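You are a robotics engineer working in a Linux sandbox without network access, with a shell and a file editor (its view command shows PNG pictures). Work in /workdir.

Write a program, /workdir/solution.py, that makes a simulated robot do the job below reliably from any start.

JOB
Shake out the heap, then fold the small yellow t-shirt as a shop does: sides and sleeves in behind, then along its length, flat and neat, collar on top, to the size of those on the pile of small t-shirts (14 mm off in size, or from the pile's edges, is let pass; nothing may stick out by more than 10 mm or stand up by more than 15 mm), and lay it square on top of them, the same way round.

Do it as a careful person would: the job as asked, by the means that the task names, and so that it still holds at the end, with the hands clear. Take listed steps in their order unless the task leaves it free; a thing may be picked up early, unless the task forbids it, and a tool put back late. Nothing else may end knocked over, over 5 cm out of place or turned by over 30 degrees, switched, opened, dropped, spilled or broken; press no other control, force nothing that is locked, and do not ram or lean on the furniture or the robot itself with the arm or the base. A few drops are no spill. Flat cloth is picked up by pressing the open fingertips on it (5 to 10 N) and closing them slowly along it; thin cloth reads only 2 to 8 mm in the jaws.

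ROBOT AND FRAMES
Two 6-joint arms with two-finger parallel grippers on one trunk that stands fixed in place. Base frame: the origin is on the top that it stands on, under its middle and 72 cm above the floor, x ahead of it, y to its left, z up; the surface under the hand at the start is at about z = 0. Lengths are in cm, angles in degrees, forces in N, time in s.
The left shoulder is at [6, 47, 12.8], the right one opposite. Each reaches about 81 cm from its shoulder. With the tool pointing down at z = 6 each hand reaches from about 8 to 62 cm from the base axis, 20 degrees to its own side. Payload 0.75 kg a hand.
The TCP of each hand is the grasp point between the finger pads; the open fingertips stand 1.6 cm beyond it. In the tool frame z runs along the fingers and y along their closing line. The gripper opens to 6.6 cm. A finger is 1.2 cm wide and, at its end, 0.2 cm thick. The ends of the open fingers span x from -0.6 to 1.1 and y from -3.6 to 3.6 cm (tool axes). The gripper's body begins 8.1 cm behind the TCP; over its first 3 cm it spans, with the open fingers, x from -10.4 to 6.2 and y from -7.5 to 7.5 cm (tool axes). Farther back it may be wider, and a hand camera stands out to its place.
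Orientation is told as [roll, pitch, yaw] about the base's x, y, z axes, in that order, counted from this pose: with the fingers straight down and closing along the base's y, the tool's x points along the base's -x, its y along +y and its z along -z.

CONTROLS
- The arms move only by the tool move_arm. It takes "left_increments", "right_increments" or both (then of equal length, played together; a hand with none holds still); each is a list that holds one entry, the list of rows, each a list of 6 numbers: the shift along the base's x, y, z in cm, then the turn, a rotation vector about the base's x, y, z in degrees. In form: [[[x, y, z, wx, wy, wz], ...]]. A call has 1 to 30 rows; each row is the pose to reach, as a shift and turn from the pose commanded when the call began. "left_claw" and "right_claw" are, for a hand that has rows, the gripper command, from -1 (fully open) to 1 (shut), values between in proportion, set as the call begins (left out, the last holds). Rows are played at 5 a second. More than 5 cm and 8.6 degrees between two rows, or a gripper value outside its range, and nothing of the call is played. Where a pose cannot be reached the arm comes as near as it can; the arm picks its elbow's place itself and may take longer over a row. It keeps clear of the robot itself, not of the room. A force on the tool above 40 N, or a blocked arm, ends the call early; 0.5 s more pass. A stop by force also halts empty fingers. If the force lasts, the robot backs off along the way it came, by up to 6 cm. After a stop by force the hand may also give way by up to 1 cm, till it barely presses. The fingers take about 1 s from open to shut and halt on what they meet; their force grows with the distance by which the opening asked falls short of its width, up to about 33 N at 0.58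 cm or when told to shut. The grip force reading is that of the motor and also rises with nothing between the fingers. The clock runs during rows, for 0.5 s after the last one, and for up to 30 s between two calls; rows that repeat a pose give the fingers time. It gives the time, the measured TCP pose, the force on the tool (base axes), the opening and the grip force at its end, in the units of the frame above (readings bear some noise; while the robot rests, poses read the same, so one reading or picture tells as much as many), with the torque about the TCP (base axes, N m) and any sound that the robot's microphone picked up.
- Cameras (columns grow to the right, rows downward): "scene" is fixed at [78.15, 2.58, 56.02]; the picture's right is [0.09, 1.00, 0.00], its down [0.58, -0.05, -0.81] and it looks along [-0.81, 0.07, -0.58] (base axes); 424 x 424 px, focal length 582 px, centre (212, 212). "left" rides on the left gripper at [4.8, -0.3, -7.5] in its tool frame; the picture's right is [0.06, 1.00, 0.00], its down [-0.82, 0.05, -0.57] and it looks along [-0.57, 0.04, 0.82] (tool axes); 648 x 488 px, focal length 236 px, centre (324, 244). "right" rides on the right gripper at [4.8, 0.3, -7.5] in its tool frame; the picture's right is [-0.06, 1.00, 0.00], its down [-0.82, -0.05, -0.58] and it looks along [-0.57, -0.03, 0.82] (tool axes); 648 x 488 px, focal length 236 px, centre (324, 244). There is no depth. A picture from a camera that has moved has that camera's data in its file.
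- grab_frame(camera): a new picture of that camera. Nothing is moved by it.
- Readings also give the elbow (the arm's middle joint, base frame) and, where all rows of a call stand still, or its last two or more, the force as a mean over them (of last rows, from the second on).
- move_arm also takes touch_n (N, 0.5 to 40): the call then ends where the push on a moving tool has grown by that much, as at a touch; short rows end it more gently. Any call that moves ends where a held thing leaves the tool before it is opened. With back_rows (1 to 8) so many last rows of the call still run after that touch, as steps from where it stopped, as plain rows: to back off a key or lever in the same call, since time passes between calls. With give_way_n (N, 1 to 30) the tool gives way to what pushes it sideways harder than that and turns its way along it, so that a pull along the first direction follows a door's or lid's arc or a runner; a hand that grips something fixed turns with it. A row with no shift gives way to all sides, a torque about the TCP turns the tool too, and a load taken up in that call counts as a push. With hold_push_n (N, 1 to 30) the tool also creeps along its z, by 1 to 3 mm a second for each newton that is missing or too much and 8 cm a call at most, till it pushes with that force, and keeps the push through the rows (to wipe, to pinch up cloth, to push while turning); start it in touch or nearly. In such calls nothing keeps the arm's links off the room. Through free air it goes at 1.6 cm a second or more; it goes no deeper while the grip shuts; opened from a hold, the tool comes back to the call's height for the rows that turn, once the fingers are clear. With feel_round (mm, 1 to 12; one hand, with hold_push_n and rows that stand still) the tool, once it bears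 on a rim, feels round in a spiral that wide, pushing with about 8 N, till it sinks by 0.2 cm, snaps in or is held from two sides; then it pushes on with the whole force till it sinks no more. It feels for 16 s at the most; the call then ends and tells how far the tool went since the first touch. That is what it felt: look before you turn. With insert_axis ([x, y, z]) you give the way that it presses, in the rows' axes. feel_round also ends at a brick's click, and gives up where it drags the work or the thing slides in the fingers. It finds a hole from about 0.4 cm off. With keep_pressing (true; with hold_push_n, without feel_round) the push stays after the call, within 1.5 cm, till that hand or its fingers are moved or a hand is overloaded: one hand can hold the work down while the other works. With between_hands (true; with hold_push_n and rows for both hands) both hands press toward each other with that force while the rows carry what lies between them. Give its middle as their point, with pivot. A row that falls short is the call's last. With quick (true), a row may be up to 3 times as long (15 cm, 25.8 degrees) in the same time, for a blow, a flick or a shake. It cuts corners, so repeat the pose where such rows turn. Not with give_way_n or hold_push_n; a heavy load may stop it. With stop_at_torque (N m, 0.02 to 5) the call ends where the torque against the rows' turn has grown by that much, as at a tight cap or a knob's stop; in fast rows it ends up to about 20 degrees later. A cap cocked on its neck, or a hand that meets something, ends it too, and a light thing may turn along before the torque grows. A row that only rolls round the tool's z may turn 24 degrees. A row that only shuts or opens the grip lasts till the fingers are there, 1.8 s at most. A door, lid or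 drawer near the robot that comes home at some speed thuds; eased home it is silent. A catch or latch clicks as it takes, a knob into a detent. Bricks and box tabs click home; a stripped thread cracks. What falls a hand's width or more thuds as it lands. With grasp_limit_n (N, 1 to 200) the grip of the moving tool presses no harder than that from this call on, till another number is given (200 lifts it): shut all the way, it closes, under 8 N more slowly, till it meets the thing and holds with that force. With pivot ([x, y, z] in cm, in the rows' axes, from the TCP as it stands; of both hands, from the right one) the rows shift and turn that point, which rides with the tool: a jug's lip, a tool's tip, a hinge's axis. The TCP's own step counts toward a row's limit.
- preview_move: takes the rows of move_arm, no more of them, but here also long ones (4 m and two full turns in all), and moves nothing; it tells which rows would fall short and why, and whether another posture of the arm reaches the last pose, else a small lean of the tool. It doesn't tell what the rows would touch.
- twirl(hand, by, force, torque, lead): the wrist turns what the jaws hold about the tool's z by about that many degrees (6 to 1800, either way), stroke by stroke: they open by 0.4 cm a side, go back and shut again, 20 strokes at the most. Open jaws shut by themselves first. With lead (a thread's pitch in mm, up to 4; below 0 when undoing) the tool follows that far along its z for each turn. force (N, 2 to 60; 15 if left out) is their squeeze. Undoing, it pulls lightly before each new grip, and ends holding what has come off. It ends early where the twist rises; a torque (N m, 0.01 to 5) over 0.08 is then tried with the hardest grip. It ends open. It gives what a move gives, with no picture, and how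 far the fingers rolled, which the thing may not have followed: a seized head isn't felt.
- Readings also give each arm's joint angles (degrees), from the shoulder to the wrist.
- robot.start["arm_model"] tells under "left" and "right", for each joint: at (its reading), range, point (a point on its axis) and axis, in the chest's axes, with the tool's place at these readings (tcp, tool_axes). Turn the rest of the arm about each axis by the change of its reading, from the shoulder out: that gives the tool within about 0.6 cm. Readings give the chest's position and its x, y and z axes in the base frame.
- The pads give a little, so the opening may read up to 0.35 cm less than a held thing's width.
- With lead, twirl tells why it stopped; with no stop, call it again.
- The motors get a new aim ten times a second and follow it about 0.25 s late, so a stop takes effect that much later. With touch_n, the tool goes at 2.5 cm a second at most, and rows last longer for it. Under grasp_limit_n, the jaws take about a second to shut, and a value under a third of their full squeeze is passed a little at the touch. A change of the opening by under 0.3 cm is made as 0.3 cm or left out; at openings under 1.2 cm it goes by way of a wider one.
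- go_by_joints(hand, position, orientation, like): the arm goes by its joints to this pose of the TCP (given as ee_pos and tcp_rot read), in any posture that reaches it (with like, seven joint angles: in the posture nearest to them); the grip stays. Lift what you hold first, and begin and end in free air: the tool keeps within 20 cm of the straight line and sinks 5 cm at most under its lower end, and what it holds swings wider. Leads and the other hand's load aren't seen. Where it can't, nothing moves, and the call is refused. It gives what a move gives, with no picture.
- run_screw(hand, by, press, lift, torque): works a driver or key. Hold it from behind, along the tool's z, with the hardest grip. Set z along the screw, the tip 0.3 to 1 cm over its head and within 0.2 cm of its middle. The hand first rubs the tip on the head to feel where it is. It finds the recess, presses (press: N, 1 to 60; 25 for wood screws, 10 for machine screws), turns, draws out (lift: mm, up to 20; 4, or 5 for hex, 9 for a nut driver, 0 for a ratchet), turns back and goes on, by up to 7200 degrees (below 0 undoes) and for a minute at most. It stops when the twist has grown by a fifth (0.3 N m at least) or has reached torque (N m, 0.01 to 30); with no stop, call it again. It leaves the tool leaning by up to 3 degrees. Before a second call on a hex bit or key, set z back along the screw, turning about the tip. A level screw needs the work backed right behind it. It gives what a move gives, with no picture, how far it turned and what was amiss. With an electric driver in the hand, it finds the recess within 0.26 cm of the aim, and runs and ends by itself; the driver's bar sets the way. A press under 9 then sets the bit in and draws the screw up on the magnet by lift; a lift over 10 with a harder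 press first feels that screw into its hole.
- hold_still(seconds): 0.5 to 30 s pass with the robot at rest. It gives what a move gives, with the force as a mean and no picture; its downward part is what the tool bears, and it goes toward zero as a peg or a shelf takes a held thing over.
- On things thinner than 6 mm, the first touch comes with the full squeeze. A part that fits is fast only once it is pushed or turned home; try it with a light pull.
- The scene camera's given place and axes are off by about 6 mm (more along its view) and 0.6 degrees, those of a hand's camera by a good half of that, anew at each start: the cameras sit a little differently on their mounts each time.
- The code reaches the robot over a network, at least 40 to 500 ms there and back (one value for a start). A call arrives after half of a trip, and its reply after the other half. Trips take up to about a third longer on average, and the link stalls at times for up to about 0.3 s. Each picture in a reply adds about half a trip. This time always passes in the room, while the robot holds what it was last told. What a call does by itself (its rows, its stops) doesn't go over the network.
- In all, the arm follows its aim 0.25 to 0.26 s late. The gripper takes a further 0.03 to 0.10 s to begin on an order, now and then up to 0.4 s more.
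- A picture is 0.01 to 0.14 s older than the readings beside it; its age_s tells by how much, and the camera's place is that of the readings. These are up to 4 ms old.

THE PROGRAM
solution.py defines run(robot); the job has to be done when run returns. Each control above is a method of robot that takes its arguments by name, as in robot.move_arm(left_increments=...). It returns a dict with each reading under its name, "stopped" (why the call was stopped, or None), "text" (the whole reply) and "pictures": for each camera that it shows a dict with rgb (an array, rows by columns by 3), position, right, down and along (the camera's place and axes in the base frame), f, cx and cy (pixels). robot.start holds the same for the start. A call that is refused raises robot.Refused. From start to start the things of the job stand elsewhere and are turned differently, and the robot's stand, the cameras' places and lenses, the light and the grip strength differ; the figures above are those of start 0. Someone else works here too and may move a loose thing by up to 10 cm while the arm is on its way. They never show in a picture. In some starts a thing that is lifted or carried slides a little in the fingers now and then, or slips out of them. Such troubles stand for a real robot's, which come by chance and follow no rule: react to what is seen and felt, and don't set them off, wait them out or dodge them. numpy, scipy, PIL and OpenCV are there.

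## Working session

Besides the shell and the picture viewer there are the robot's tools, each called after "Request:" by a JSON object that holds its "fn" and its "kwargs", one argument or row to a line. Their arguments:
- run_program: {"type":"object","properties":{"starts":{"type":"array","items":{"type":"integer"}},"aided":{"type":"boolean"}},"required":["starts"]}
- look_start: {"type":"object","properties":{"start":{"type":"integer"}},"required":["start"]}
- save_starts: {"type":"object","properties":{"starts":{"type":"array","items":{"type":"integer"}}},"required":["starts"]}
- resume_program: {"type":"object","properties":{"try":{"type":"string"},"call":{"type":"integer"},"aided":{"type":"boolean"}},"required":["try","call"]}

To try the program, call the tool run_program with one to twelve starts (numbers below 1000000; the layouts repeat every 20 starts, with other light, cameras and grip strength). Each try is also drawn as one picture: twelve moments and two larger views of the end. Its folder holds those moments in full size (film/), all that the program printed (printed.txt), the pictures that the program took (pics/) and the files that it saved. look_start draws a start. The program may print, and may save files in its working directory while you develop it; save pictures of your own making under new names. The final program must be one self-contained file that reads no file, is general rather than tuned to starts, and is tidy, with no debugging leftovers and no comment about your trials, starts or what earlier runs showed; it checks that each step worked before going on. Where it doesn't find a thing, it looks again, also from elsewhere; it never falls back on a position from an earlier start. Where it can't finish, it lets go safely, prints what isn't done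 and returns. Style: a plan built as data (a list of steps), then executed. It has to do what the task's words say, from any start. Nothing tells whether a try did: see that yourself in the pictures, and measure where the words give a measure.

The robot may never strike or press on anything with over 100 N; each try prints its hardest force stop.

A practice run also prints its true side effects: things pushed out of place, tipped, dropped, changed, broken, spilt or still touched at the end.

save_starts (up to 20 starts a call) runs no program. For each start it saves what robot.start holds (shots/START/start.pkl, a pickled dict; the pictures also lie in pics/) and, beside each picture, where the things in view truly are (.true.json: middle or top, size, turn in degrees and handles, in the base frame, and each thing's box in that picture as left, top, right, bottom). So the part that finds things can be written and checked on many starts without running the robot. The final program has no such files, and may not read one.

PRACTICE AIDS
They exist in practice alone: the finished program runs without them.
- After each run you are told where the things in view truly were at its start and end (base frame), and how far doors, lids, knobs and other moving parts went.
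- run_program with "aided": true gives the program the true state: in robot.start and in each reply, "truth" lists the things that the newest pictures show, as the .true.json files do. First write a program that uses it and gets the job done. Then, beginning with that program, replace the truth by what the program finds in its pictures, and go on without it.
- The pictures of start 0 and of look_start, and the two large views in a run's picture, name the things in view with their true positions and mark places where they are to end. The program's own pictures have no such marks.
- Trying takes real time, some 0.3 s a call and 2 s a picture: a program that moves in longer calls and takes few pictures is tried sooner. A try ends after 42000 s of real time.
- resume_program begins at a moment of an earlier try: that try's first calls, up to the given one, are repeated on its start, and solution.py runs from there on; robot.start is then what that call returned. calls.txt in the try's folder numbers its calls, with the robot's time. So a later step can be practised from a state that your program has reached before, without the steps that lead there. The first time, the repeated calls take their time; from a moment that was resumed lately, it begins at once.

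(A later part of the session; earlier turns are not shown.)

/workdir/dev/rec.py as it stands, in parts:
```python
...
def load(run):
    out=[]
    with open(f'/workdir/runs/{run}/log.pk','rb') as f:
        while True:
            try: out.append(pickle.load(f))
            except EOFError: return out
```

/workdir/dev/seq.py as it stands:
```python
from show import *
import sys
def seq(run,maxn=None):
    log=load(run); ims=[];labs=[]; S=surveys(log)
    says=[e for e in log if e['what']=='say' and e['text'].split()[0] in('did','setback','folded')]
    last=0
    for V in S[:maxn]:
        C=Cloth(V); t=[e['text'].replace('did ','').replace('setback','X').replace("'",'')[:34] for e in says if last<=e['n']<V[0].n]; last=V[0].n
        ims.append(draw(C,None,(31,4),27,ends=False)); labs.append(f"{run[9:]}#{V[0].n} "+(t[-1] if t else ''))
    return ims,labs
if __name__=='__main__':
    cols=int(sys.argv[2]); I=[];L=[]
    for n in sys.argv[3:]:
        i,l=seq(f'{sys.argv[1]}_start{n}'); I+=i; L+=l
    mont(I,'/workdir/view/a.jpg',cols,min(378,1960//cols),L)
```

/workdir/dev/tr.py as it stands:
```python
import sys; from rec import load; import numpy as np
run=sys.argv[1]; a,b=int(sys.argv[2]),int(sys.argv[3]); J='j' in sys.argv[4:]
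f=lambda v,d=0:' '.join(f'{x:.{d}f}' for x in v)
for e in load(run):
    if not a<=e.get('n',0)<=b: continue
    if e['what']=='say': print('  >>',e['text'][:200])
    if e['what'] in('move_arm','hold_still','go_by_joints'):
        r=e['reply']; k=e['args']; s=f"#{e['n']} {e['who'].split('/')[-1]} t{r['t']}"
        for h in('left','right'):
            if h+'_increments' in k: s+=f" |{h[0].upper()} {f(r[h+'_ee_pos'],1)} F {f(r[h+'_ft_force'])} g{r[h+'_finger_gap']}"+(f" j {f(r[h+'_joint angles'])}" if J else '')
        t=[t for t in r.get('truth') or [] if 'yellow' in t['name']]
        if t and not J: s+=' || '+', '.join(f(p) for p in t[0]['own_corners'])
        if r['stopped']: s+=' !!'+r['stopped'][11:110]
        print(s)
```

```bash
cd /workdir/dev; for n in 0 3 4 6 15 1 12 17 2 5 9 10; do echo "== $n"; grep '>>' ../runs/010_start$n/trace.txt | grep -v 'cal \|aim\|stretch' | cut -c6-150 | tr '\n' ';' ; echo; done
```

```text
== 0
variant S mid 30 7.3 pin 24;state 0.25 False True 0.0 0.0 [20.   2.5] [True, False, True, True];did (2, 3);state 0.67 True True 0.0 0.69 [20.  19.9] [True, True, True, True];did hem;state 0.93 True True 0.93 0.87 [15.9 16.9] [True, True, True, False];plan 1 False [[15.1, 4.4, 7.4, 1.6], [11.9, 6.4, 32.8, 2.0]];folded 1 sh;edges [[np.float64(8.3), np.float64(7.6), np.float64(7.1), np.float64(4.8), np.float64(2.3)], [np.float64(14.6), np.float64(16.0), np.float64(12.;plan -1 False [[15.6, 3.3, 13.3, 1.6], [11.6, 8.3, 32.5, 2.0]];setback -1 sh stopped in row 7 (left hand): the force on the tool passed its limit at 88 N (the readings are from after the stop); the commanded ;edges [[np.float64(8.6), np.float64(7.6), np.float64(6.8), np.float64(5.3), np.float64(4.5)], [np.float64(14.4), np.float64(15.9), np.float64(12.;plan -1 False [[15.2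, 3.6, 13.7, 1.6], [12.0, 8.0, 33.0, 2.0]];folded -1 sh;edges [[np.float64(8.7), np.float64(8.3), np.float64(8.1), np.float64(7.9), np.float64(8.0)], [np.float64(9.6), np.float64(9.5), np.float64(8.4),;strip 0.4052883125900509 34.560680086760684;setback length stopped in row 6 (right hand): the force on the tool passed its limit at 162 N (the readings are from after the stop); the command;strip -0.06289472998640679 35.118205731871136;setback length the cloth is not in the fingers;strip -0.8239772290105871 34.229778171479374;setback length the cloth is not in the fingers;box [30.4  6.7  0. ] -179 16.6 32.1 out 1.5 top 3.2 rel [31.6 11.3] -157;tow 15.0 1 25 -154 3;tow 8.0 1 23 -154 3;tow 0.0 1 20 -154 3;tow 0.0 0.5 20 -154 3;did tow;box [ 30.3 -35.1   0. ] -59 19.4 0.9 out 5.1 top 5.8 rel [16.2  5.4] -40;
== 3
variant S top 0 7.3 press 24;state 0.25 False True 0.0 0.0 [20.   2.7] [True, False, True, True];did (2, 3);state 0.7 True False 0.0 0.84 [17.6 20. ] [True, True, True, True];did hem;state 0.98 True True 0.87 0.81 [20.8 20.7] [True, True, True, True];plan 1 True [[20.0, -0.5, 9.2, 1.6], [11.7, 6.6, 32.6, 2.0]];folded 1 sh;edges [[np.float64(8.2), np.float64(8.5), np.float64(8.3), np.float64(7.1), np.float64(0.7)], [np.float64(13.5), np.float64(20.9), np.float64(17.;plan -1 True [[20.1, -1.8, 11.4, 1.6], [11.0, 8.9, 32.0, 2.0]];setback -1 sh stopped in row 8 (left hand): the force on the tool passed its limit at 101 N (the readings are from after the stop); the commanded;edges [[np.float64(8.3), np.float64(8.4), np.float64(8.6), np.float64(7.6), np.float64(6.5)], [np.float64(14.4), np.float64(21.5), np.float64(17.;plan -1 True [[20.7, -2.4, 11.2, 1.6], [11.2, 8.7, 32.8, 2.0]];folded -1 sh;edges [[np.float64(10.3), np.float64(10.4), np.float64(9.8), np.float64(8.1), np.float64(6.2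)], [np.float64(7.6), np.float64(8.2), np.float64(8.6;strip -0.112516174390132 34.56623044953574;setback length stopped in row 6 (right hand): the force on the tool passed its limit at 80 N (the readings are from after the stop); the commande;strip -0.4631688689553927 33.82332035825935;folded length;box [18.1 -0.9  0. ] -174 20.2 16.7 out 0.9 top 3.8 rel [29.8 13.6] -167;did slide;box [37.2  0.6  0. ] -17 16.4 22.4 out 1.6 top 4.1 rel [33.6 -5.1] -10;tow 18.0 1 22 18 28;setback transfer the cloth is not in the fingers;
== 4
variant S end 30 6.6 pin 0;state 0.25 False True 0.0 0.0 [20.   2.6] [True, False, True, True];did (2, 3);state 0.67 True True 0.0 0.78 [18.9 18.9] [True, True, True, True];did hem;state 0.94 True True 0.92 0.87 [17.6 16.3] [True, True, True, False];plan 1 False [[16.8, 2.7, 10.1, 1.6], [12.0, 5.0, 32.6, 2.0]];folded 1 sh;edges [[np.float64(9.4), np.float64(9.0), np.float64(7.0), np.float64(4.5), np.float64(1.4)], [np.float64(15.1), np.float64(17.0), np.float64(13.;plan -1 False [[16.7, 1.2, 12.8, 1.6], [11.2, 7.3, 32.9, 2.0]];setback -1 sh stopped in row 8 (left hand): the force on the tool passed its limit at 76 N (the readings are from after the stop); the commanded ;edges [[np.float64(9.9), np.float64(9.2), np.float64(7.2), np.float64(5.5), np.float64(3.7)], [np.float64(14.0), np.float64(16.1), np.float64(13.;plan -1 False [[15.5, 2.3, 13.7, 1.6], [11.8, 6.7, 32.8, 2.0]];folded -1 sh;edges [[np.float64(8.8), np.float64(8.8), np.float64(7.6), np.float64(6.1), np.float64(-1.5)], [np.float64(8.2), np.float64(8.1), np.float64(8.1);strip 0.0547746003977534 33.525274016065715;setback length stopped in row 7 (right hand): the force on the tool passed its limit at 92 N (the readings are from after the stop); the commande;strip -0.22550162990823472 33.68279824106869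;setback length the cloth is not in the fingers;strip -1.256379961446876 32.84233353972043;setback length the cloth is not in the fingers;box [28.7  3.7  0. ] -162 16.3 29.9 out 2.3 top 3.4 rel [51.  -6.9] -168;tow 0.0 1 24 -135 32;tow 0.0 1 24 -135 32;tow 0.0 1 24 -135 32;tow 0.0 0.5 24 -135 32;did tow;box [ 22.3 -48.6   0. ] -141 14.0 21.9 out 1.6 top 6.1 rel [14.8  3.9] -148;
== 6
variant H mid 30 6.3 mid 18;state 0.25 False True 0.0 0.0 [19.9  2.2] [True, False, True, True];did (2, 3);state 0.83 True False 0.0 0.81 [18.  19.9] [True, True, True, True];did hem;state 0.91 True True 0.41 0.44 [16.5 19.7] [True, True, False, True];plan 1 False [[11.6, 4.8, 32.4, 2.0]];folded 1 h;edges [[np.float64(14.3), np.float64(14.4), np.float64(11.4), np.float64(8.3), np.float64(5.9)], [np.float64(15.1), np.float64(19.4), np.float64(;plan 1 False [[14.7, 3.2, 7.2, 1.6]];setback 1 s the cloth is not in the fingers;edges [[np.float64(13.4), np.float64(14.5), np.float64(11.4), np.float64(8.1), np.float64(6.0)], [np.float64(15.3), np.float64(19.3), np.float64(;plan 1 False [[14.4, 3.5, 8.1, 1.6]];folded 1 s;edges [[np.float64(5.8), np.float64(8.1), np.float64(8.8), np.float64(8.0), np.float64(7.1)], [np.float64(15.7), np.float64(19.5), np.float64(13.;plan -1 True [[11.1, 3.6, 32.7, 2.0]];folded -1 h;edges [[np.float64(7.3), np.float64(9.2), np.float64(9.4), np.float64(8.7), np.float64(7.4)], [np.float64(12.9), np.float64(19.7), np.float64(15.;plan -1 True [[17.5, 1.4, 13.6, 1.6]];setback -1 s the cloth is not in the fingers;edges [[np.float64(7.6), np.float64(9.5), np.float64(9.9), np.float64(8.9), np.float64(7.4)], [np.float64(13.3), np.float64(20.0), np.float64(15.;plan -1 True [[16.2, 2.6, 14.6, 1.6]];folded -1 s;edges [[np.float64(8.1), np.float64(10.1), np.float64(10.3), np.float64(9.3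), np.float64(7.5)], [np.float64(8.1), np.float64(9.2), np.float64(10.;strip 0.5793496686237319 34.281068085581616;setback length stopped in row 7 (right hand): the force on the tool passed its limit at 154 N (the readings are from after the stop); the command;strip -0.13153781406879908 34.71273929731268;folded length;box [19.6 -0.   0. ] 177 20.4 16.8 out 0.8 top 4.5 rel [32.4 -7.3] 146;tow 9.0 1 21 177 31;did tow;box [ 31.6 -33.3   0. ] 25 8.1 14.7 out 1.4 top 7.2 rel [-11.8  -3.1] -14;
== 15
variant S end 30 6.6 pin 0;state 0.25 False True 0.0 0.0 [19.8  2.6] [True, False, True, True];did (2, 3);state 0.67 True True 0.0 0.8 [19.7 19.1] [True, True, True, True];setback ['hem'] stopped in row 3 (left hand): the held thing left the tool; the commanded pose is now the measured one;state 0.52 False True 0.0 0.0 [20.1 19.7] [True, True, True, True];did (2, 3);state 0.69 True True 0.0 0.82 [20.8 20.2] [True, True, True, True];did hem;state 0.92 True True 0.84 0.88 [15.6 15.1] [True, True, False, True];plan 1 False [[14.8, 4.7, 7.2, 1.6], [11.9, 5.0, 32.7, 2.0]];folded 1 sh;edges [[np.float64(8.8), np.float64(9.3), np.float64(8.0), np.float64(6.5), np.float64(2.3)], [np.float64(15.0), np.float64(15.1), np.float64(13.;plan -1 False [[15.0, 2.9, 7.3, 1.6], [10.9, 7.6, 32.9, 2.0]];setback -1 sh stopped in row 8 (left hand): the force on the tool passed its limit at 55 N (the readings are from after the stop); the commanded ;edges [[np.float64(8.3), np.float64(9.0), np.float64(7.7), np.float64(6.5), np.float64(4.0)], [np.float64(14.6), np.float64(15.4), np.float64(12.;plan -1 False [[15.2, 2.6, 7.2, 1.6], [11.6, 7.0, 32.7, 2.0]];folded -1 sh;edges [[np.float64(8.3), np.float64(8.9), np.float64(8.1), np.float64(7.6), np.float64(5.4)], [np.float64(8.1), np.float64(8.0), np.float64(8.1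),;strip -0.23148164685946135 34.73616610882819;setback length stopped in row 7 (right hand): the force on the tool passed its limit at 74 N (the readings are from after the stop); the commande;strip -0.18125870722901458 34.86376079265439;folded length;box [20.   0.1  0. ] -165 18.8 16.3 out 1.1 top 4.4 rel [40.9  9.9] -164;tow 0.0 1 21 -116 49;did tow;box [ 28.8 -40.3   0. ] 13 19.7 15.6 out 1.4 top 7.0 rel [5.7 1.9] 31;did adjust;box [ 29.8 -41.2   0. ] -4 21.8 15.9 out 1.3 top 6.8 rel [5.2 0.7] 14;
== 1
variant S mid 0 6.6 pin 24;state 0.25 False False 0.12 0.0 [19.6  1.9] [True, False, True, True];did (2, 3);state 0.69 True True 0.0 0.81 [18.8 17.7] [True, True, True, True];did hem;state 0.95 True True 0.92 0.84 [18.  16.3] [True, True, True, False];plan 1 False [[17.2, 2.2, 8.1, 1.6], [11.7, 5.3, 32.8, 2.0]];folded 1 sh;edges [[np.float64(8.6), np.float64(8.1), np.float64(7.4), np.float64(6.2), np.float64(3.6)], [np.float64(14.6), np.float64(15.6), np.float64(12.;plan -1 False [[14.9, 3.5, 7.8, 1.6], [11.6, 6.9, 33.1, 2.0]];folded -1 sh;edges [[np.float64(8.0), np.float64(8.2), np.float64(8.1), np.float64(7.5), np.float64(5.8)], [np.float64(7.7), np.float64(8.2), np.float64(8.2),;strip -0.09510581916677499 35.887140690209336;folded length;box [36.5  5.1  0. ] 31 17.0 16.2 out 3.6 top 5.3 rel [47.7  5.3] 48;tow 21.0 1 22 78 30;setback transfer stopped in row 8 (right hand): the force on the tool passed its limit at 51 N (the readings are from after the stop); the comman;
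== 12
variant S mid 30 7.3 press 24;state 0.24 False False 0.09 0.0 [19.7  1.6] [True, False, True, True];did (2, 3);state 0.66 True True 0.0 0.73 [20.1 19.3] [True, True, True, True];did hem;state 0.94 True True 0.82 0.87 [17.9 15.7] [True, True, True, False];plan 1 False [[17.1, 2.4, 6.5, 1.6], [12.0, 6.4, 32.9, 2.0]];setback 1 sh the cloth is not in the fingers;edges [[np.float64(9.6), np.float64(9.7), np.float64(9.7), np.float64(8.8), np.float64(8.2)], [np.float64(14.6), np.float64(15.8), np.float64(12.;plan -1 False [[15.1, 2.8, 13.2, 1.6], [11.9, 4.9, 32.9, 2.0]];folded -1 sh;edges [[np.float64(9.0), np.float64(10.3), np.float64(11.1), np.float64(12.6), np.float64(13.2)], [np.float64(8.1), np.float64(7.0), np.float64(5;strip 0.0683049401792368 34.19703795553272;setback length stopped in row 7 (right hand): the force on the tool passed its limit at 88 N (the readings are from after the stop); the commande;strip -0.21138321372676103 36.00267046168221;setback length the cloth is not in the fingers;strip -0.30229378719058697 35.562232905773;setback length the cloth is not in the fingers;box [28.1  6.3  0. ] 171 16.0 30.3 out 0.9 top 2.8 rel [ 37.4 -11.8] 152;did slide;box [36.2 -0.3  0. ] -57 18.7 27.4 out 1.7 top 4.0 rel [ 28.5 -17.3] -76;tow 21.0 1 22 -25 52;setback transfer the cloth is not in the fingers;
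== 17
variant S mid 30 6.6 pin 0;state 0.24 False True 0.0 0.0 [20.1  2.2] [True, False, True, True];did (2, 3);state 0.66 True True 0.0 0.81 [19.7 19.8] [True, True, True, True];did hem;state 0.93 True True 0.89 0.88 [16.2 15.9] [True, True, True, False];plan 1 False [[15.4, 4.1, 10.2, 1.6], [11.4, 5.5, 32.6, 2.0]];folded 1 sh;edges [[np.float64(8.4), np.float64(7.7), np.float64(7.5), np.float64(6.5), np.float64(3.1)], [np.float64(12.6), np.float64(14.5), np.float64(12.;plan -1 False [[13.7, 5.4, 12.4, 1.6], [11.9, 6.6, 32.5, 2.0]];folded -1 sh;edges [[np.float64(7.7), np.float64(8.1), np.float64(8.5), np.float64(7.3), np.float64(4.5)], [np.float64(5.2), np.float64(8.8), np.float64(7.1),;strip 0.08893137378264017 34.722012528938954;setback length stopped in row 8 (left hand): the force on the tool passed its limit at 83 N (the readings are from after the stop); the commanded;strip 0.12488302085581841 34.658327497339805;setback length the cloth is not in the fingers;strip -0.23064100160170703 34.26651527531872;setback length the cloth is not in the fingers;box [30.2  4.4  0. ] 22 15.5 29.0 out 2.9 top 3.6 rel [23.  20.4] 54;tow 0.0 1 18 48 -6;did tow;box [ 32.  -26.3   0. ] -159 10.3 20.3 out 2.0 top 7.9 rel [15.5  7.1] -118;
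== 2
variant H top 0 6.3 mid 18;state 0.24 False True 0.0 0.0 [ 7.8 12.7] [True, False, True, True];did (2, 3);state 0.74 True False 0.0 0.87 [19.1 20.5] [True, True, True, True];did hem;state 0.93 True True 0.67 0.43 [21.5 20.4] [True, True, True, True];plan 1 True [[10.8, 5.6, 31.6, 2.0]];folded 1 h;edges [[np.float64(14.5), np.float64(20.2), np.float64(12.0), np.float64(9.4), np.float64(6.5)], [np.float64(14.1), np.float64(19.8), np.float64(;plan 1 True [[19.5, -1.6, 10.6, 1.6]];folded 1 s;edges [[np.float64(7.7), np.float64(8.5), np.float64(9.1), np.float64(9.0), np.float64(7.8)], [np.float64(14.1), np.float64(19.4), np.float64(12.;plan -1 True [[12.2, 2.6, 32.9, 2.0]];folded -1 h;edges [[np.float64(7.8), np.float64(8.5), np.float64(8.7), np.float64(8.5), np.float64(7.8)], [np.float64(11.9), np.float64(20.2), np.float64(16.;plan -1 True [[19.4, -1.3, 12.5, 1.6]];folded -1 s;edges [[np.float64(8.3), np.float64(8.8), np.float64(9.2), np.float64(9.0), np.float64(8.2)], [np.float64(8.4), np.float64(8.4), np.float64(8.5),;strip 0.13607889399175785 34.73441559922393;folded length;box [37.8  6.7  0. ] 23 21.1 16.6 out 0.7 top 4.2 rel [ 45.1 -16.3] 8;tow 9.0 1 24 23 15;setback transfer a place is out of reach;
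== 5
variant S mid 0 7.3 pin 0;state 0.26 False True 0.0 0.0 [19.9  2.3] [True, False, True, True];did (2, 3);state 0.66 True True 0.0 0.75 [20.1 19.5] [True, True, True, True];did hem;state 0.94 True True 0.81 0.77 [17.  15.1] [True, True, False, False];plan 1 False [[16.2, 3.2, 13.6, 1.6], [12.0, 6.3, 32.9, 2.0]];folded 1 sh;edges [[np.float64(8.7), np.float64(7.5), np.float64(6.5), np.float64(5.0), np.float64(5.0)], [np.float64(14.3), np.float64(14.6), np.float64(12.;plan -1 False [[13.8, 5.1, 10.4, 1.6], [11.8, 8.2, 33.0, 2.0]];folded -1 sh;edges [[np.float64(7.8), np.float64(7.9), np.float64(8.0), np.float64(7.7), np.float64(9.0)], [np.float64(6.4), np.float64(7.0), np.float64(5.5),;strip -0.16721076650097288 34.77942077152171;setback length the cloth is not in the fingers;strip -0.5708545839589494 34.44201267520734;setback length the cloth is not in the fingers;strip -0.47461741899467474 34.268965618064115;setback length the cloth is not in the fingers;box [25.5 -2.1  0. ] 38 16.2 39.9 out 1.4 top 3.5 rel [ 24.7 -11.4] 6;tow 0.0 1 13 58 52;setback transfer the cloth is not in the fingers;
== 9
variant S top 30 7.3 pin 24;state 0.26 False True 0.0 0.0 [20.   2.4] [True, True, True, True];did (2, 3);state 0.75 True False 0.0 0.74 [17.7 19.8] [True, True, True, True];did hem;state 0.89 True True 0.87 0.1 [20.5 18.5] [True, False, True, True];did shoulders;state 0.92 True True 0.45 0.81 [17.8 17.2] [True, True, True, True];plan 1 False [[17.0, 2.5, 10.5, 1.6], [12.2, 6.2, 32.3, 2.0]];folded 1 sh;edges [[np.float64(9.4), np.float64(8.7), np.float64(7.5), np.float64(5.1), np.float64(0.7)], [np.float64(14.7), np.float64(17.8), np.float64(13.;plan -1 False [[17.0, 0.8, 10.8, 1.6], [11.4, 8.5, 33.0, 2.0]];setback -1 sh the hands cannot get at the cloth there;plan -1 False [[17.0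, 0.8, 10.8, 1.6]];setback -1 s stopped in row 8 (left hand): the force on the tool passed its limit at 113 N (the readings are from after the stop); the commanded ;edges [[np.float64(9.0), np.float64(8.2), np.float64(7.4), np.float64(5.3), np.float64(1.3)], [np.float64(14.5), np.float64(18.0), np.float64(13.;plan -1 False [[17.2, 0.7, 12.0, 1.6]];folded -1 s;edges [[np.float64(11.8), np.float64(11.2), np.float64(10.1), np.float64(8.6), np.float64(5.1)], [np.float64(8.1), np.float64(8.0), np.float64(8.;plan -1 False [[7.5, 12.5, 32.2, 2.0]];folded -1 h;edges [[np.float64(11.4), np.float64(10.9), np.float64(9.7), np.float64(8.6), np.float64(6.2)], [np.float64(8.3), np.float64(9.7), np.float64(11.;strip 0.38209300867414286 34.41315673185863;folded length;box [33.9 13.7  0. ] 11 23.3 15.4 out 1.5 top 3.8 rel [32.5 20.9] 48;tow 15.0 1 22 70 22;setback transfer the cloth is not in the fingers;
== 10
variant S top 30 7.3 press 24;state 0.16 False False 0.0 0.0 [ 3.7 10.5] [True, True, False, True];did (0, 3);state 0.92 True True 0.3 0.91 [17.3 17.8] [True, True, False, True];did hem;state 0.95 True True 0.89 0.91 [17.6 17.7] [True, True, False, True];plan 1 False [[16.8, 2.7, 10.2, 1.6], [11.7, 6.6, 32.9, 2.0]];folded 1 sh;edges [[np.float64(8.6), np.float64(8.2), np.float64(7.5), np.float64(5.7), np.float64(3.4)], [np.float64(15.0), np.float64(13.8), np.float64(12.;plan -1 False [[14.9, 3.1, 6.1, 1.6], [11.7, 8.2, 32.6, 2.0]];setback -1 sh stopped in row 8 (left hand): the force on the tool passed its limit at 68 N (the readings are from after the stop); the commanded ;edges [[np.float64(8.8), np.float64(7.8), np.float64(6.9), np.float64(6.0), np.float64(5.2)], [np.float64(15.9), np.float64(14.7), np.float64(12.;plan -1 False [[15.7, 2.3, 5.8, 1.6], [11.8, 8.1, 32.8, 2.0]];folded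 -1 sh;edges [[np.float64(10.6), np.float64(9.2), np.float64(8.0), np.float64(8.1), np.float64(7.4)], [np.float64(8.4), np.float64(8.2), np.float64(8.0);strip 0.3773964044518781 34.514642960238525;setback length stopped in row 6 (right hand): the force on the tool passed its limit at 103 N (the readings are from after the stop); the command;strip -0.334324020216242 34.51686347520248;folded length;box [19.9 -0.5  0. ] -176 19.6 17.2 out 1.0 top 3.7 rel [35.6 -6.4] 147;did slide;box [32.4 -0.8  0. ] 30 18.8 23.2 out 2.7 top 5.1 rel [ 27.8 -16.2] -7;tow 24.0 1 19 67 75;did tow;box [ 36.9 -33.7   0. ] 40 14.2 17.4 out 2.5 top 7.2 rel [-0.5 -1.4] 7;did adjust;box [ 36.9 -33.7   0. ] 40 14.4 17.4 out 2.6 top 7.1 rel [-0.4 -1.3] 7;
```

```bash
cd /workdir/dev && for n in 0 3 4 6 15 1 12 17 2 5 9 10; do echo "== $n"; python3 tr.py 010_start$n 0 200 j | grep -B1 '!!' | grep -v '>>' | cut -c1-260; done; OMP_NUM_THREADS=1 python3 seq.py 010 6 0 3 4 6 15 1
```

```text
== 0
#55 go t79.9 |L 13.7 -2.9 1.7 F 2 -15 2 g2.99 j 82 37 0 75 -2 68 80 |R 33.3 -8.3 2.2 F 7 10 2 g2.95 j 53 33 0 83 5 68 42 !!row 7 (left hand): the force on the tool passed its limit at 88 N (the readings are from after the 
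--
#72 go t100.5 |L 41.4 14.3 1.8 F 9 -8 2 g3.56 j 40 29 0 90 7 55 -56 |R 44.6 -7.9 2.5 F -4 -6 10 g3.56 j 36 36 0 81 35 52 -75 !!row 6 (right hand): the force on the tool passed its limit at 162 N (the readings are from after th
== 3
#55 go t87.8 |L 15.1 -8.1 2.2 F 4 -17 2 g3.01 j 74 43 0 65 20 66 -71 |R 34.3 -17.8 1.8 F 3 2 7 g2.98 j 46 20 0 105 0 54 37 !!row 8 (left hand): the force on the tool passed its limit at 101 N (the readings are from after the
--
#72 go t111.6 |L 37.2 12.3 2.6 F 8 -6 -4 g3.6 j 36 21 0 111 56 37 -95 |R 38.6 -5.5 1.9 F 9 11 2 g3.54 j 52 42 0 67 -0 72 -41 !!row 6 (right hand): the force on the tool passed its limit at 80 N (the readings are from after the
== 4
#55 go t79.4 |L 17.5 -4.5 1.9 F 5 -14 1 g3.0 j 72 36 0 78 18 59 -74 |R 34.8 -11.1 2.2 F 8 10 -1 g3.0 j 50 30 0 87 3 65 33 !!row 8 (left hand): the force on the tool passed its limit at 76 N (the readings are from after the 
--
#72 go t103.8 |L 38.8 15.5 1.6 F 2 -0 -1 g3.6 j 40 22 0 104 15 42 -49 |R 44.0 -6.0 2.5 F 14 10 0 g3.55 j 37 41 0 72 34 61 -82 !!row 7 (right hand): the force on the tool passed its limit at 92 N (the readings are from after the
== 6
#99 go t130.6 |L 39.8 11.3 1.8 F 10 -10 2 g3.62 j 44 30 0 88 7 55 -49 |R 39.8 -15.6 1.5 F 2 0 3 g3.52 j 29 24 0 109 54 44 -103 !!row 7 (right hand): the force on the tool passed its limit at 154 N (the readings are from after th
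== 15
#35 take t64.1 |L 24.8 14.0 1.6 F -2 0 11 g0.65 j 60 17 0 110 0 55 7 |R 22.5 -9.9 1.6 F -2 -2 10 g0.27 j 66 20 0 106 0 53 16
#36 go t66.4 |L 27.0 14.5 17.1 F 1 -2 0 g0.0 j 57 9 0 89 -0 86 7 |R 25.6 -10.5 17.0 F 0 0 -1 g0.27 j 62 12 0 85 -0 84 12 !!row 3 (left hand): the held thing left the tool; the commanded pose is now the measured one
--
#78 go t150.3 |L 17.8 -4.9 1.9 F 4 -14 1 g2.96 j 71 38 0 75 20 62 -75 |R 39.1 -8.4 1.8 F 8 10 1 g2.99 j 49 38 0 74 0 68 34 !!row 8 (left hand): the force on the tool passed its limit at 55 N (the readings are from after the 
--
#95 go t182.2 |L 38.9 14.3 5.6 F 3 -3 -5 g3.6 j 42 24 0 90 6 63 -38 |R 44.2 -3.0 1.8 F 13 11 -1 g3.6 j 38 44 0 72 44 55 -87 !!row 7 (right hand): the force on the tool passed its limit at 74 N (the readings are from after the
== 1
#87 go t123.2 |L 28.2 27.5 31.7 F 3 -2 3 g6.61 j 32 -16 0 91 14 97 -60 |R 32.5 -4.8 1.7 F -5 -8 -2 g4.0 j 58 37 0 75 -1 70 70 !!row 8 (right hand): the force on the tool passed its limit at 51 N (the readings are from after the
== 12
#65 go t120.3 |L 41.6 13.7 2.1 F 9 -7 -1 g3.58 j 37 26 0 96 20 45 -51 |R 45.8 -5.4 1.6 F 12 8 3 g3.58 j 38 42 0 71 30 55 -78 !!row 7 (right hand): the force on the tool passed its limit at 88 N (the readings are from after the
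== 17
#67 go t103.7 |L 14.8 4.7 1.9 F 1 -3 -2 g3.58 j 83 13 0 122 -33 19 48 |R 20.2 -8.4 1.8 F 4 7 -3 g3.6 j 59 16 0 117 39 39 -90 !!row 8 (left hand): the force on the tool passed its limit at 83 N (the readings are from after the 
== 2
== 5
== 9
#68 go t118.8 |L 20.7 23.5 1.8 F -1 1 3 g3.03 j 52 4 0 130 11 52 50 |R 27.3 -22.3 31.4 F 0 1 1 g6.6 j 41 -11 0 87 13 95 -45 !!row 8 (left hand): the force on the tool passed its limit at 113 N (the readings are from after the
--
#111 take t179.7 |R 27.6 5.4 1.8 F -2 -3 2 g4.5 j 67 47 0 57 3 72 87 !!row 2 (right hand): the force on the tool passed its limit at 44 N (the readings are from after the
== 10
#56 go t93.3 |L 14.5 -6.4 2.3 F 1 -14 1 g2.99 j 85 35 0 81 -14 51 47 |R 40.0 -12.5 2.1 F 9 11 0 g2.97 j 45 32 0 84 2 63 40 !!row 8 (left hand): the force on the tool passed its limit at 68 N (the readings are from after the 
--
#73 go t122.1 |L 40.5 8.2 2.2 F 1 -2 1 g3.56 j 45 35 0 79 10 60 -50 |R 41.8 -11.9 2.3 F 1 1 2 g3.52 j 35 27 0 99 39 42 -80 !!row 6 (right hand): the force on the tool passed its limit at 103 N (the readings are from after th
```

```bash
cd /workdir/dev; python3 tr.py 010_start0 40 73 j | cut -c1-230; python3 - <<'E'
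from rec import load
import numpy as np
for e in load('010_start0'):
    if e.get('n') in (51,52,55) and e['what']=='move_arm':
        print(e['n'],{k:(np.round(v[0],1).tolist() if 'incr' in k else v) for k,v in e['args'].items()}); print(e['reply']['text'].split('chest axes')[1])
E
```

```text
#40 park t62.9 |L 27.1 29.4 41.2 F -7 4 -11 g6.59 j 32 -11 0 65 12 118 -56 |R 26.1 -21.9 41.0 F -6 -5 -11 g6.59 j 43 -2 0 56 16 118 -42
  >> state 0.93 True True 0.93 0.87 [15.9 16.9] [True, True, True, False]
  >> plan 1 False [[15.1, 4.4, 7.4, 1.6], [11.9, 6.4, 32.8, 2.0]]
#43 go t65.7 |L 38.0 23.1 5.7 F 1 -0 5 g2.99 j 38 16 0 103 -2 62 36 |R 13.5 14.3 4.2 F -3 -17 1 g2.99 j 84 52 0 44 -3 70 20
  >> aim left [38.4 22.4  0. ] [0.4 0.  0. ] 0.11
  >> aim right [13.4 17.   0. ] [0.2 0.1 0. ] 0.08
#46 take t67.6 |L 38.5 22.1 1.9 F 1 -0 14 g2.95 j 38 21 0 103 -2 56 37 |R 14.2 15.8 2.1 F -1 -9 7 g2.99 j 83 54 0 44 -3 65 20
#47 take t69.9 |L 38.4 21.7 1.9 F 1 -3 14 g0.29 j 39 21 0 104 -2 56 37 |R 14.9 16.1 2.0 F -0 -14 10 g0.29 j 83 55 0 43 -3 65 20
#48 go t72.2 |L 38.9 11.2 2.3 F -11 15 2 g0.29 j 54 54 0 48 -18 105 52 |R 14.2 10.0 2.3 F 3 13 6 g0.25 j 78 35 0 82 19 37 2
#51 let_go t74.6 |L 39.2 7.8 2.4 F -7 13 2 g1.98 j 56 69 0 18 -19 119 49 |R 14.3 6.0 2.5 F 2 11 3 g1.94 j 77 29 0 94 22 34 -2
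  >> folded 1 sh
#52 park t77.2 |L 26.7 32.3 31.7 F 0 -1 -6 g6.59 j 26 -22 0 96 12 100 -66 |R 25.8 -18.6 31.4 F -0 2 -5 g6.55 j 47 -6 0 81 14 98 -43
  >> edges [[np.float64(8.3), np.float64(7.6), np.float64(7.1), np.float64(4.8), np.float64(2.3)], [np.float64(14.6), np.float64(16.0), np.float64(12.8), np.float64(12.6), np.float64(12.4)]] 3.3
  >> plan -1 False [[15.6, 3.3, 13.3, 1.6], [11.6, 8.3, 32.5, 2.0]]
#55 go t79.9 |L 13.7 -2.9 1.7 F 2 -15 2 g2.99 j 82 37 0 75 -2 68 80 |R 33.3 -8.3 2.2 F 7 10 2 g2.95 j 53 33 0 83 5 68 42 !!row 7 (left hand): the force on the tool passed its limit at 88 N (the readings are from after the 
  >> setback -1 sh stopped in row 7 (left hand): the force on the tool passed its limit at 88 N (the readings are from after the stop); the commanded pose is now the measured one
#56 let_go t82.0 |L 13.7 -2.6 9.4 F 1 -2 -6 g2.99 j 82 33 0 67 -2 82 80 |R 33.0 -8.6 9.9 F 1 2 -6 g2.95 j 53 28 0 75 5 82 42
#57 park t83.8 |L 27.2 29.5 41.5 F -7 4 -11 g6.59 j 31 -10 0 64 13 119 -57 |R 26.3 -21.4 41.5 F -2 -1 -7 g6.55 j 42 1 0 52 18 120 -41
  >> edges [[np.float64(8.6), np.float64(7.6), np.float64(6.8), np.float64(5.3), np.float64(4.5)], [np.float64(14.4), np.float64(15.9), np.float64(12.5), np.float64(12.9), np.float64(12.6)]] 3.3
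  >> plan -1 False [[15.2, 3.6, 13.7, 1.6], [12.0, 8.0, 33.0, 2.0]]
#60 go t86.7 |L 14.9 -8.9 6.8 F 2 -1 4 g2.99 j 78 49 0 44 8 86 -84 |R 33.9 -10.4 6.5 F 0 1 3 g2.95 j 51 27 0 83 5 73 40
  >> aim right [34.8 -9.2  0. ] [0.  0.2 0. ] 0.22
  >> aim left [15.3 -9.2  0. ] [0.2 0.  0. ] 0.07
#63 take t88.5 |L 15.0 -8.9 1.6 F -0 -1 7 g3.02 j 78 50 0 52 8 77 -86 |R 34.5 -9.9 2.3 F 1 1 5 g2.95 j 51 32 0 84 5 67 40
#64 take t90.8 |L 15.1 -9.1 1.6 F 1 -2 12 g0.25 j 78 50 0 52 8 76 -86 |R 34.6 -9.7 2.2 F 2 1 10 g0.32 j 51 32 0 84 5 66 40
#65 go t93.1 |L 13.9 -4.1 1.8 F 0 -2 -2 g0.22 j 82 29 0 92 -2 40 -80 |R 32.3 0.9 2.4 F -8 -18 0 g0.32 j 66 56 0 39 -12 95 59
#68 let_go t95.3 |L 13.2 -0.2 2.1 F 1 -13 -0 g2.02 j 82 22 0 102 -2 37 -80 |R 32.1 3.1 2.4 F -2 -7 2 g2.02 j 67 69 0 15 -13 107 56
  >> folded -1 sh
#69 park t98.0 |L 26.8 27.9 31.4 F -1 -0 -5 g6.59 j 35 -18 0 93 11 97 -59 |R 28.0 -24.5 31.4 F 1 1 -5 g6.55 j 36 -10 0 86 15 100 -53
  >> edges [[np.float64(8.7), np.float64(8.3), np.float64(8.1), np.float64(7.9), np.float64(8.0)], [np.float64(9.6), np.float64(9.5), np.float64(8.4), np.float64(7.8), np.float64(7.1)]] 3.3
  >> strip 0.4052883125900509 34.560680086760684
#72 go t100.5 |L 41.4 14.3 1.8 F 9 -8 2 g3.56 j 40 29 0 90 7 55 -56 |R 44.6 -7.9 2.5 F -4 -6 10 g3.56 j 36 36 0 81 35 52 -75 !!row 6 (right hand): the force on the tool passed its limit at 162 N (the readings are from after th
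  >> setback length stopped in row 6 (right hand): the force on the tool passed its limit at 162 N (the readings are from after the stop); the commanded pose is now the measured one
#73 let_go t103.0 |L 40.7 15.5 9.3 F 1 -1 -7 g3.02 j 40 22 0 86 6 68 -56 |R 44.0 -10.1 9.8 F 2 2 -6 g3.06 j 34 29 0 79 33 64 -72
51 {'left_increments': [[0.0, 0.0, 0.0, 0.0, 0.0, 0.0], [0.0, -0.6, 0.0, -0.0, -0.0, 0.1], [0.1, -2.2, 0.2, -0.0, -0.1, 0.3], [0.2, -4.1, 0.3, -0.0, -0.1, 0.5], [0.3, -4.6, 2.0, -0.1, -0.1, 0.6], [0.3, -5.5, 4.9, -0.1, -0.1, 0.7], [0.4, -6.6, 8.6, -0.1, -0.1, 0.8]], 'left_claw': 0.3939393939393939, 'right_increments': [[0.0, 0.0, 0.0, 0.0, 0.0, 0.0], [0.0, -0.6, 0.0, 0.0, -0.0, -0.0], [0.1, -2.2, 0.2, 0.1, -0.0, -0.1], [0.2, -3.9, 0.3, 0.1, -0.0, -0.2], [0.2, -4.4, 2.0, 0.2, 0.0, -0.1], [0.2, -5.3, 4.9, 0.2, 0.1, 0.1], [0.2, -6.4, 8.7, 0.3, 0.2, 0.5]], 'right_claw': 0.3939393939393939}
: [[1.0, 0.0, 0.0], [0.0, 1.0, 0.0], [0.0, 0.0, 1.0]]
52 {'quick': True, 'left_increments': [[-2.2, 4.1, 5.1, -5.6, 2.2, -16.1], [-4.3, 8.3, 10.0, -11.2, 4.4, -32.4], [-6.4, 12.5, 15.0, -16.8, 6.6, -48.4], [-8.5, 16.7, 19.9, -22.4, 8.9, -64.2], [-10.5, 20.8, 24.7, -28.2, 11.3, -79.9], [-12.5, 24.9, 29.6, -34.2, 13.6, -95.6], [-12.5, 24.9, 29.6, -34.2, 13.6, -95.6]], 'left_claw': -1.0, 'right_increments': [[1.8, -4.2, 5.0, -1.7, -1.6, 4.6], [3.5, -8.3, 10.0, -3.3, -3.4, 9.3], [5.4, -12.5, 15.0, -4.8, -5.4, 14.0], [7.2, -16.7, 19.9, -6.5, -7.6, 18.8], [9.2, -20.8, 24.9, -8.2, -9.9, 23.5], [11.2, -25.1, 29.8, -10.2, -12.5, 28.2], [11.2, -25.1, 29.8, -10.2, -12.5, 28.2]], 'right_claw': -1.0}
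: [[1.0, 0.0, 0.0], [0.0, 1.0, 0.0], [0.0, 0.0, 1.0]]
55 {'quick': True, 'left_increments': [[-2.5, -7.3, -6.2, 1.8, 1.5, 18.9], [-5.0, -14.6, -12.3, 3.5, 3.3, 37.9], [-7.5, -22.0, -18.4, 5.1, 5.4, 56.9], [-10.0, -29.3, -24.6, 6.8, 7.6, 76.1], [-12.5, -36.7, -30.8, 8.7, 9.9, 95.5], [-12.5, -36.7, -35.0, 8.7, 9.9, 95.3], [-12.5, -36.7, -35.0, 8.7, 9.9, 95.3]], 'left_claw': 0.09090909090909083, 'right_increments': [[1.4, 2.4, -6.2, -3.6, 2.9, -17.3], [3.0, 4.6, -12.4, -7.5, 5.6, -34.6], [4.5, 6.8, -18.6, -11.5, 8.1, -51.7], [6.2, 9.1, -24.8, -15.4, 10.4, -68.7], [7.8, 11.3, -30.9, -19.3, 12.7, -85.5], [7.9, 11.3, -35.1, -19.3, 12.6, -86.1], [7.9, 11.3, -35.1, -19.3, 12.6, -86.1]], 'right_claw': 0.09090909090909083}
: [[1.0, 0.0, 0.0001], [0.0, 1.0, 0.0], [-0.0001, 0.0, 1.0]]
stops so far: 1, the hardest at 88 N
stopped in row 7 (left hand): the force on the tool passed its limit at 88 N (the readings are from after the stop); the commanded pose is now the measured one
```

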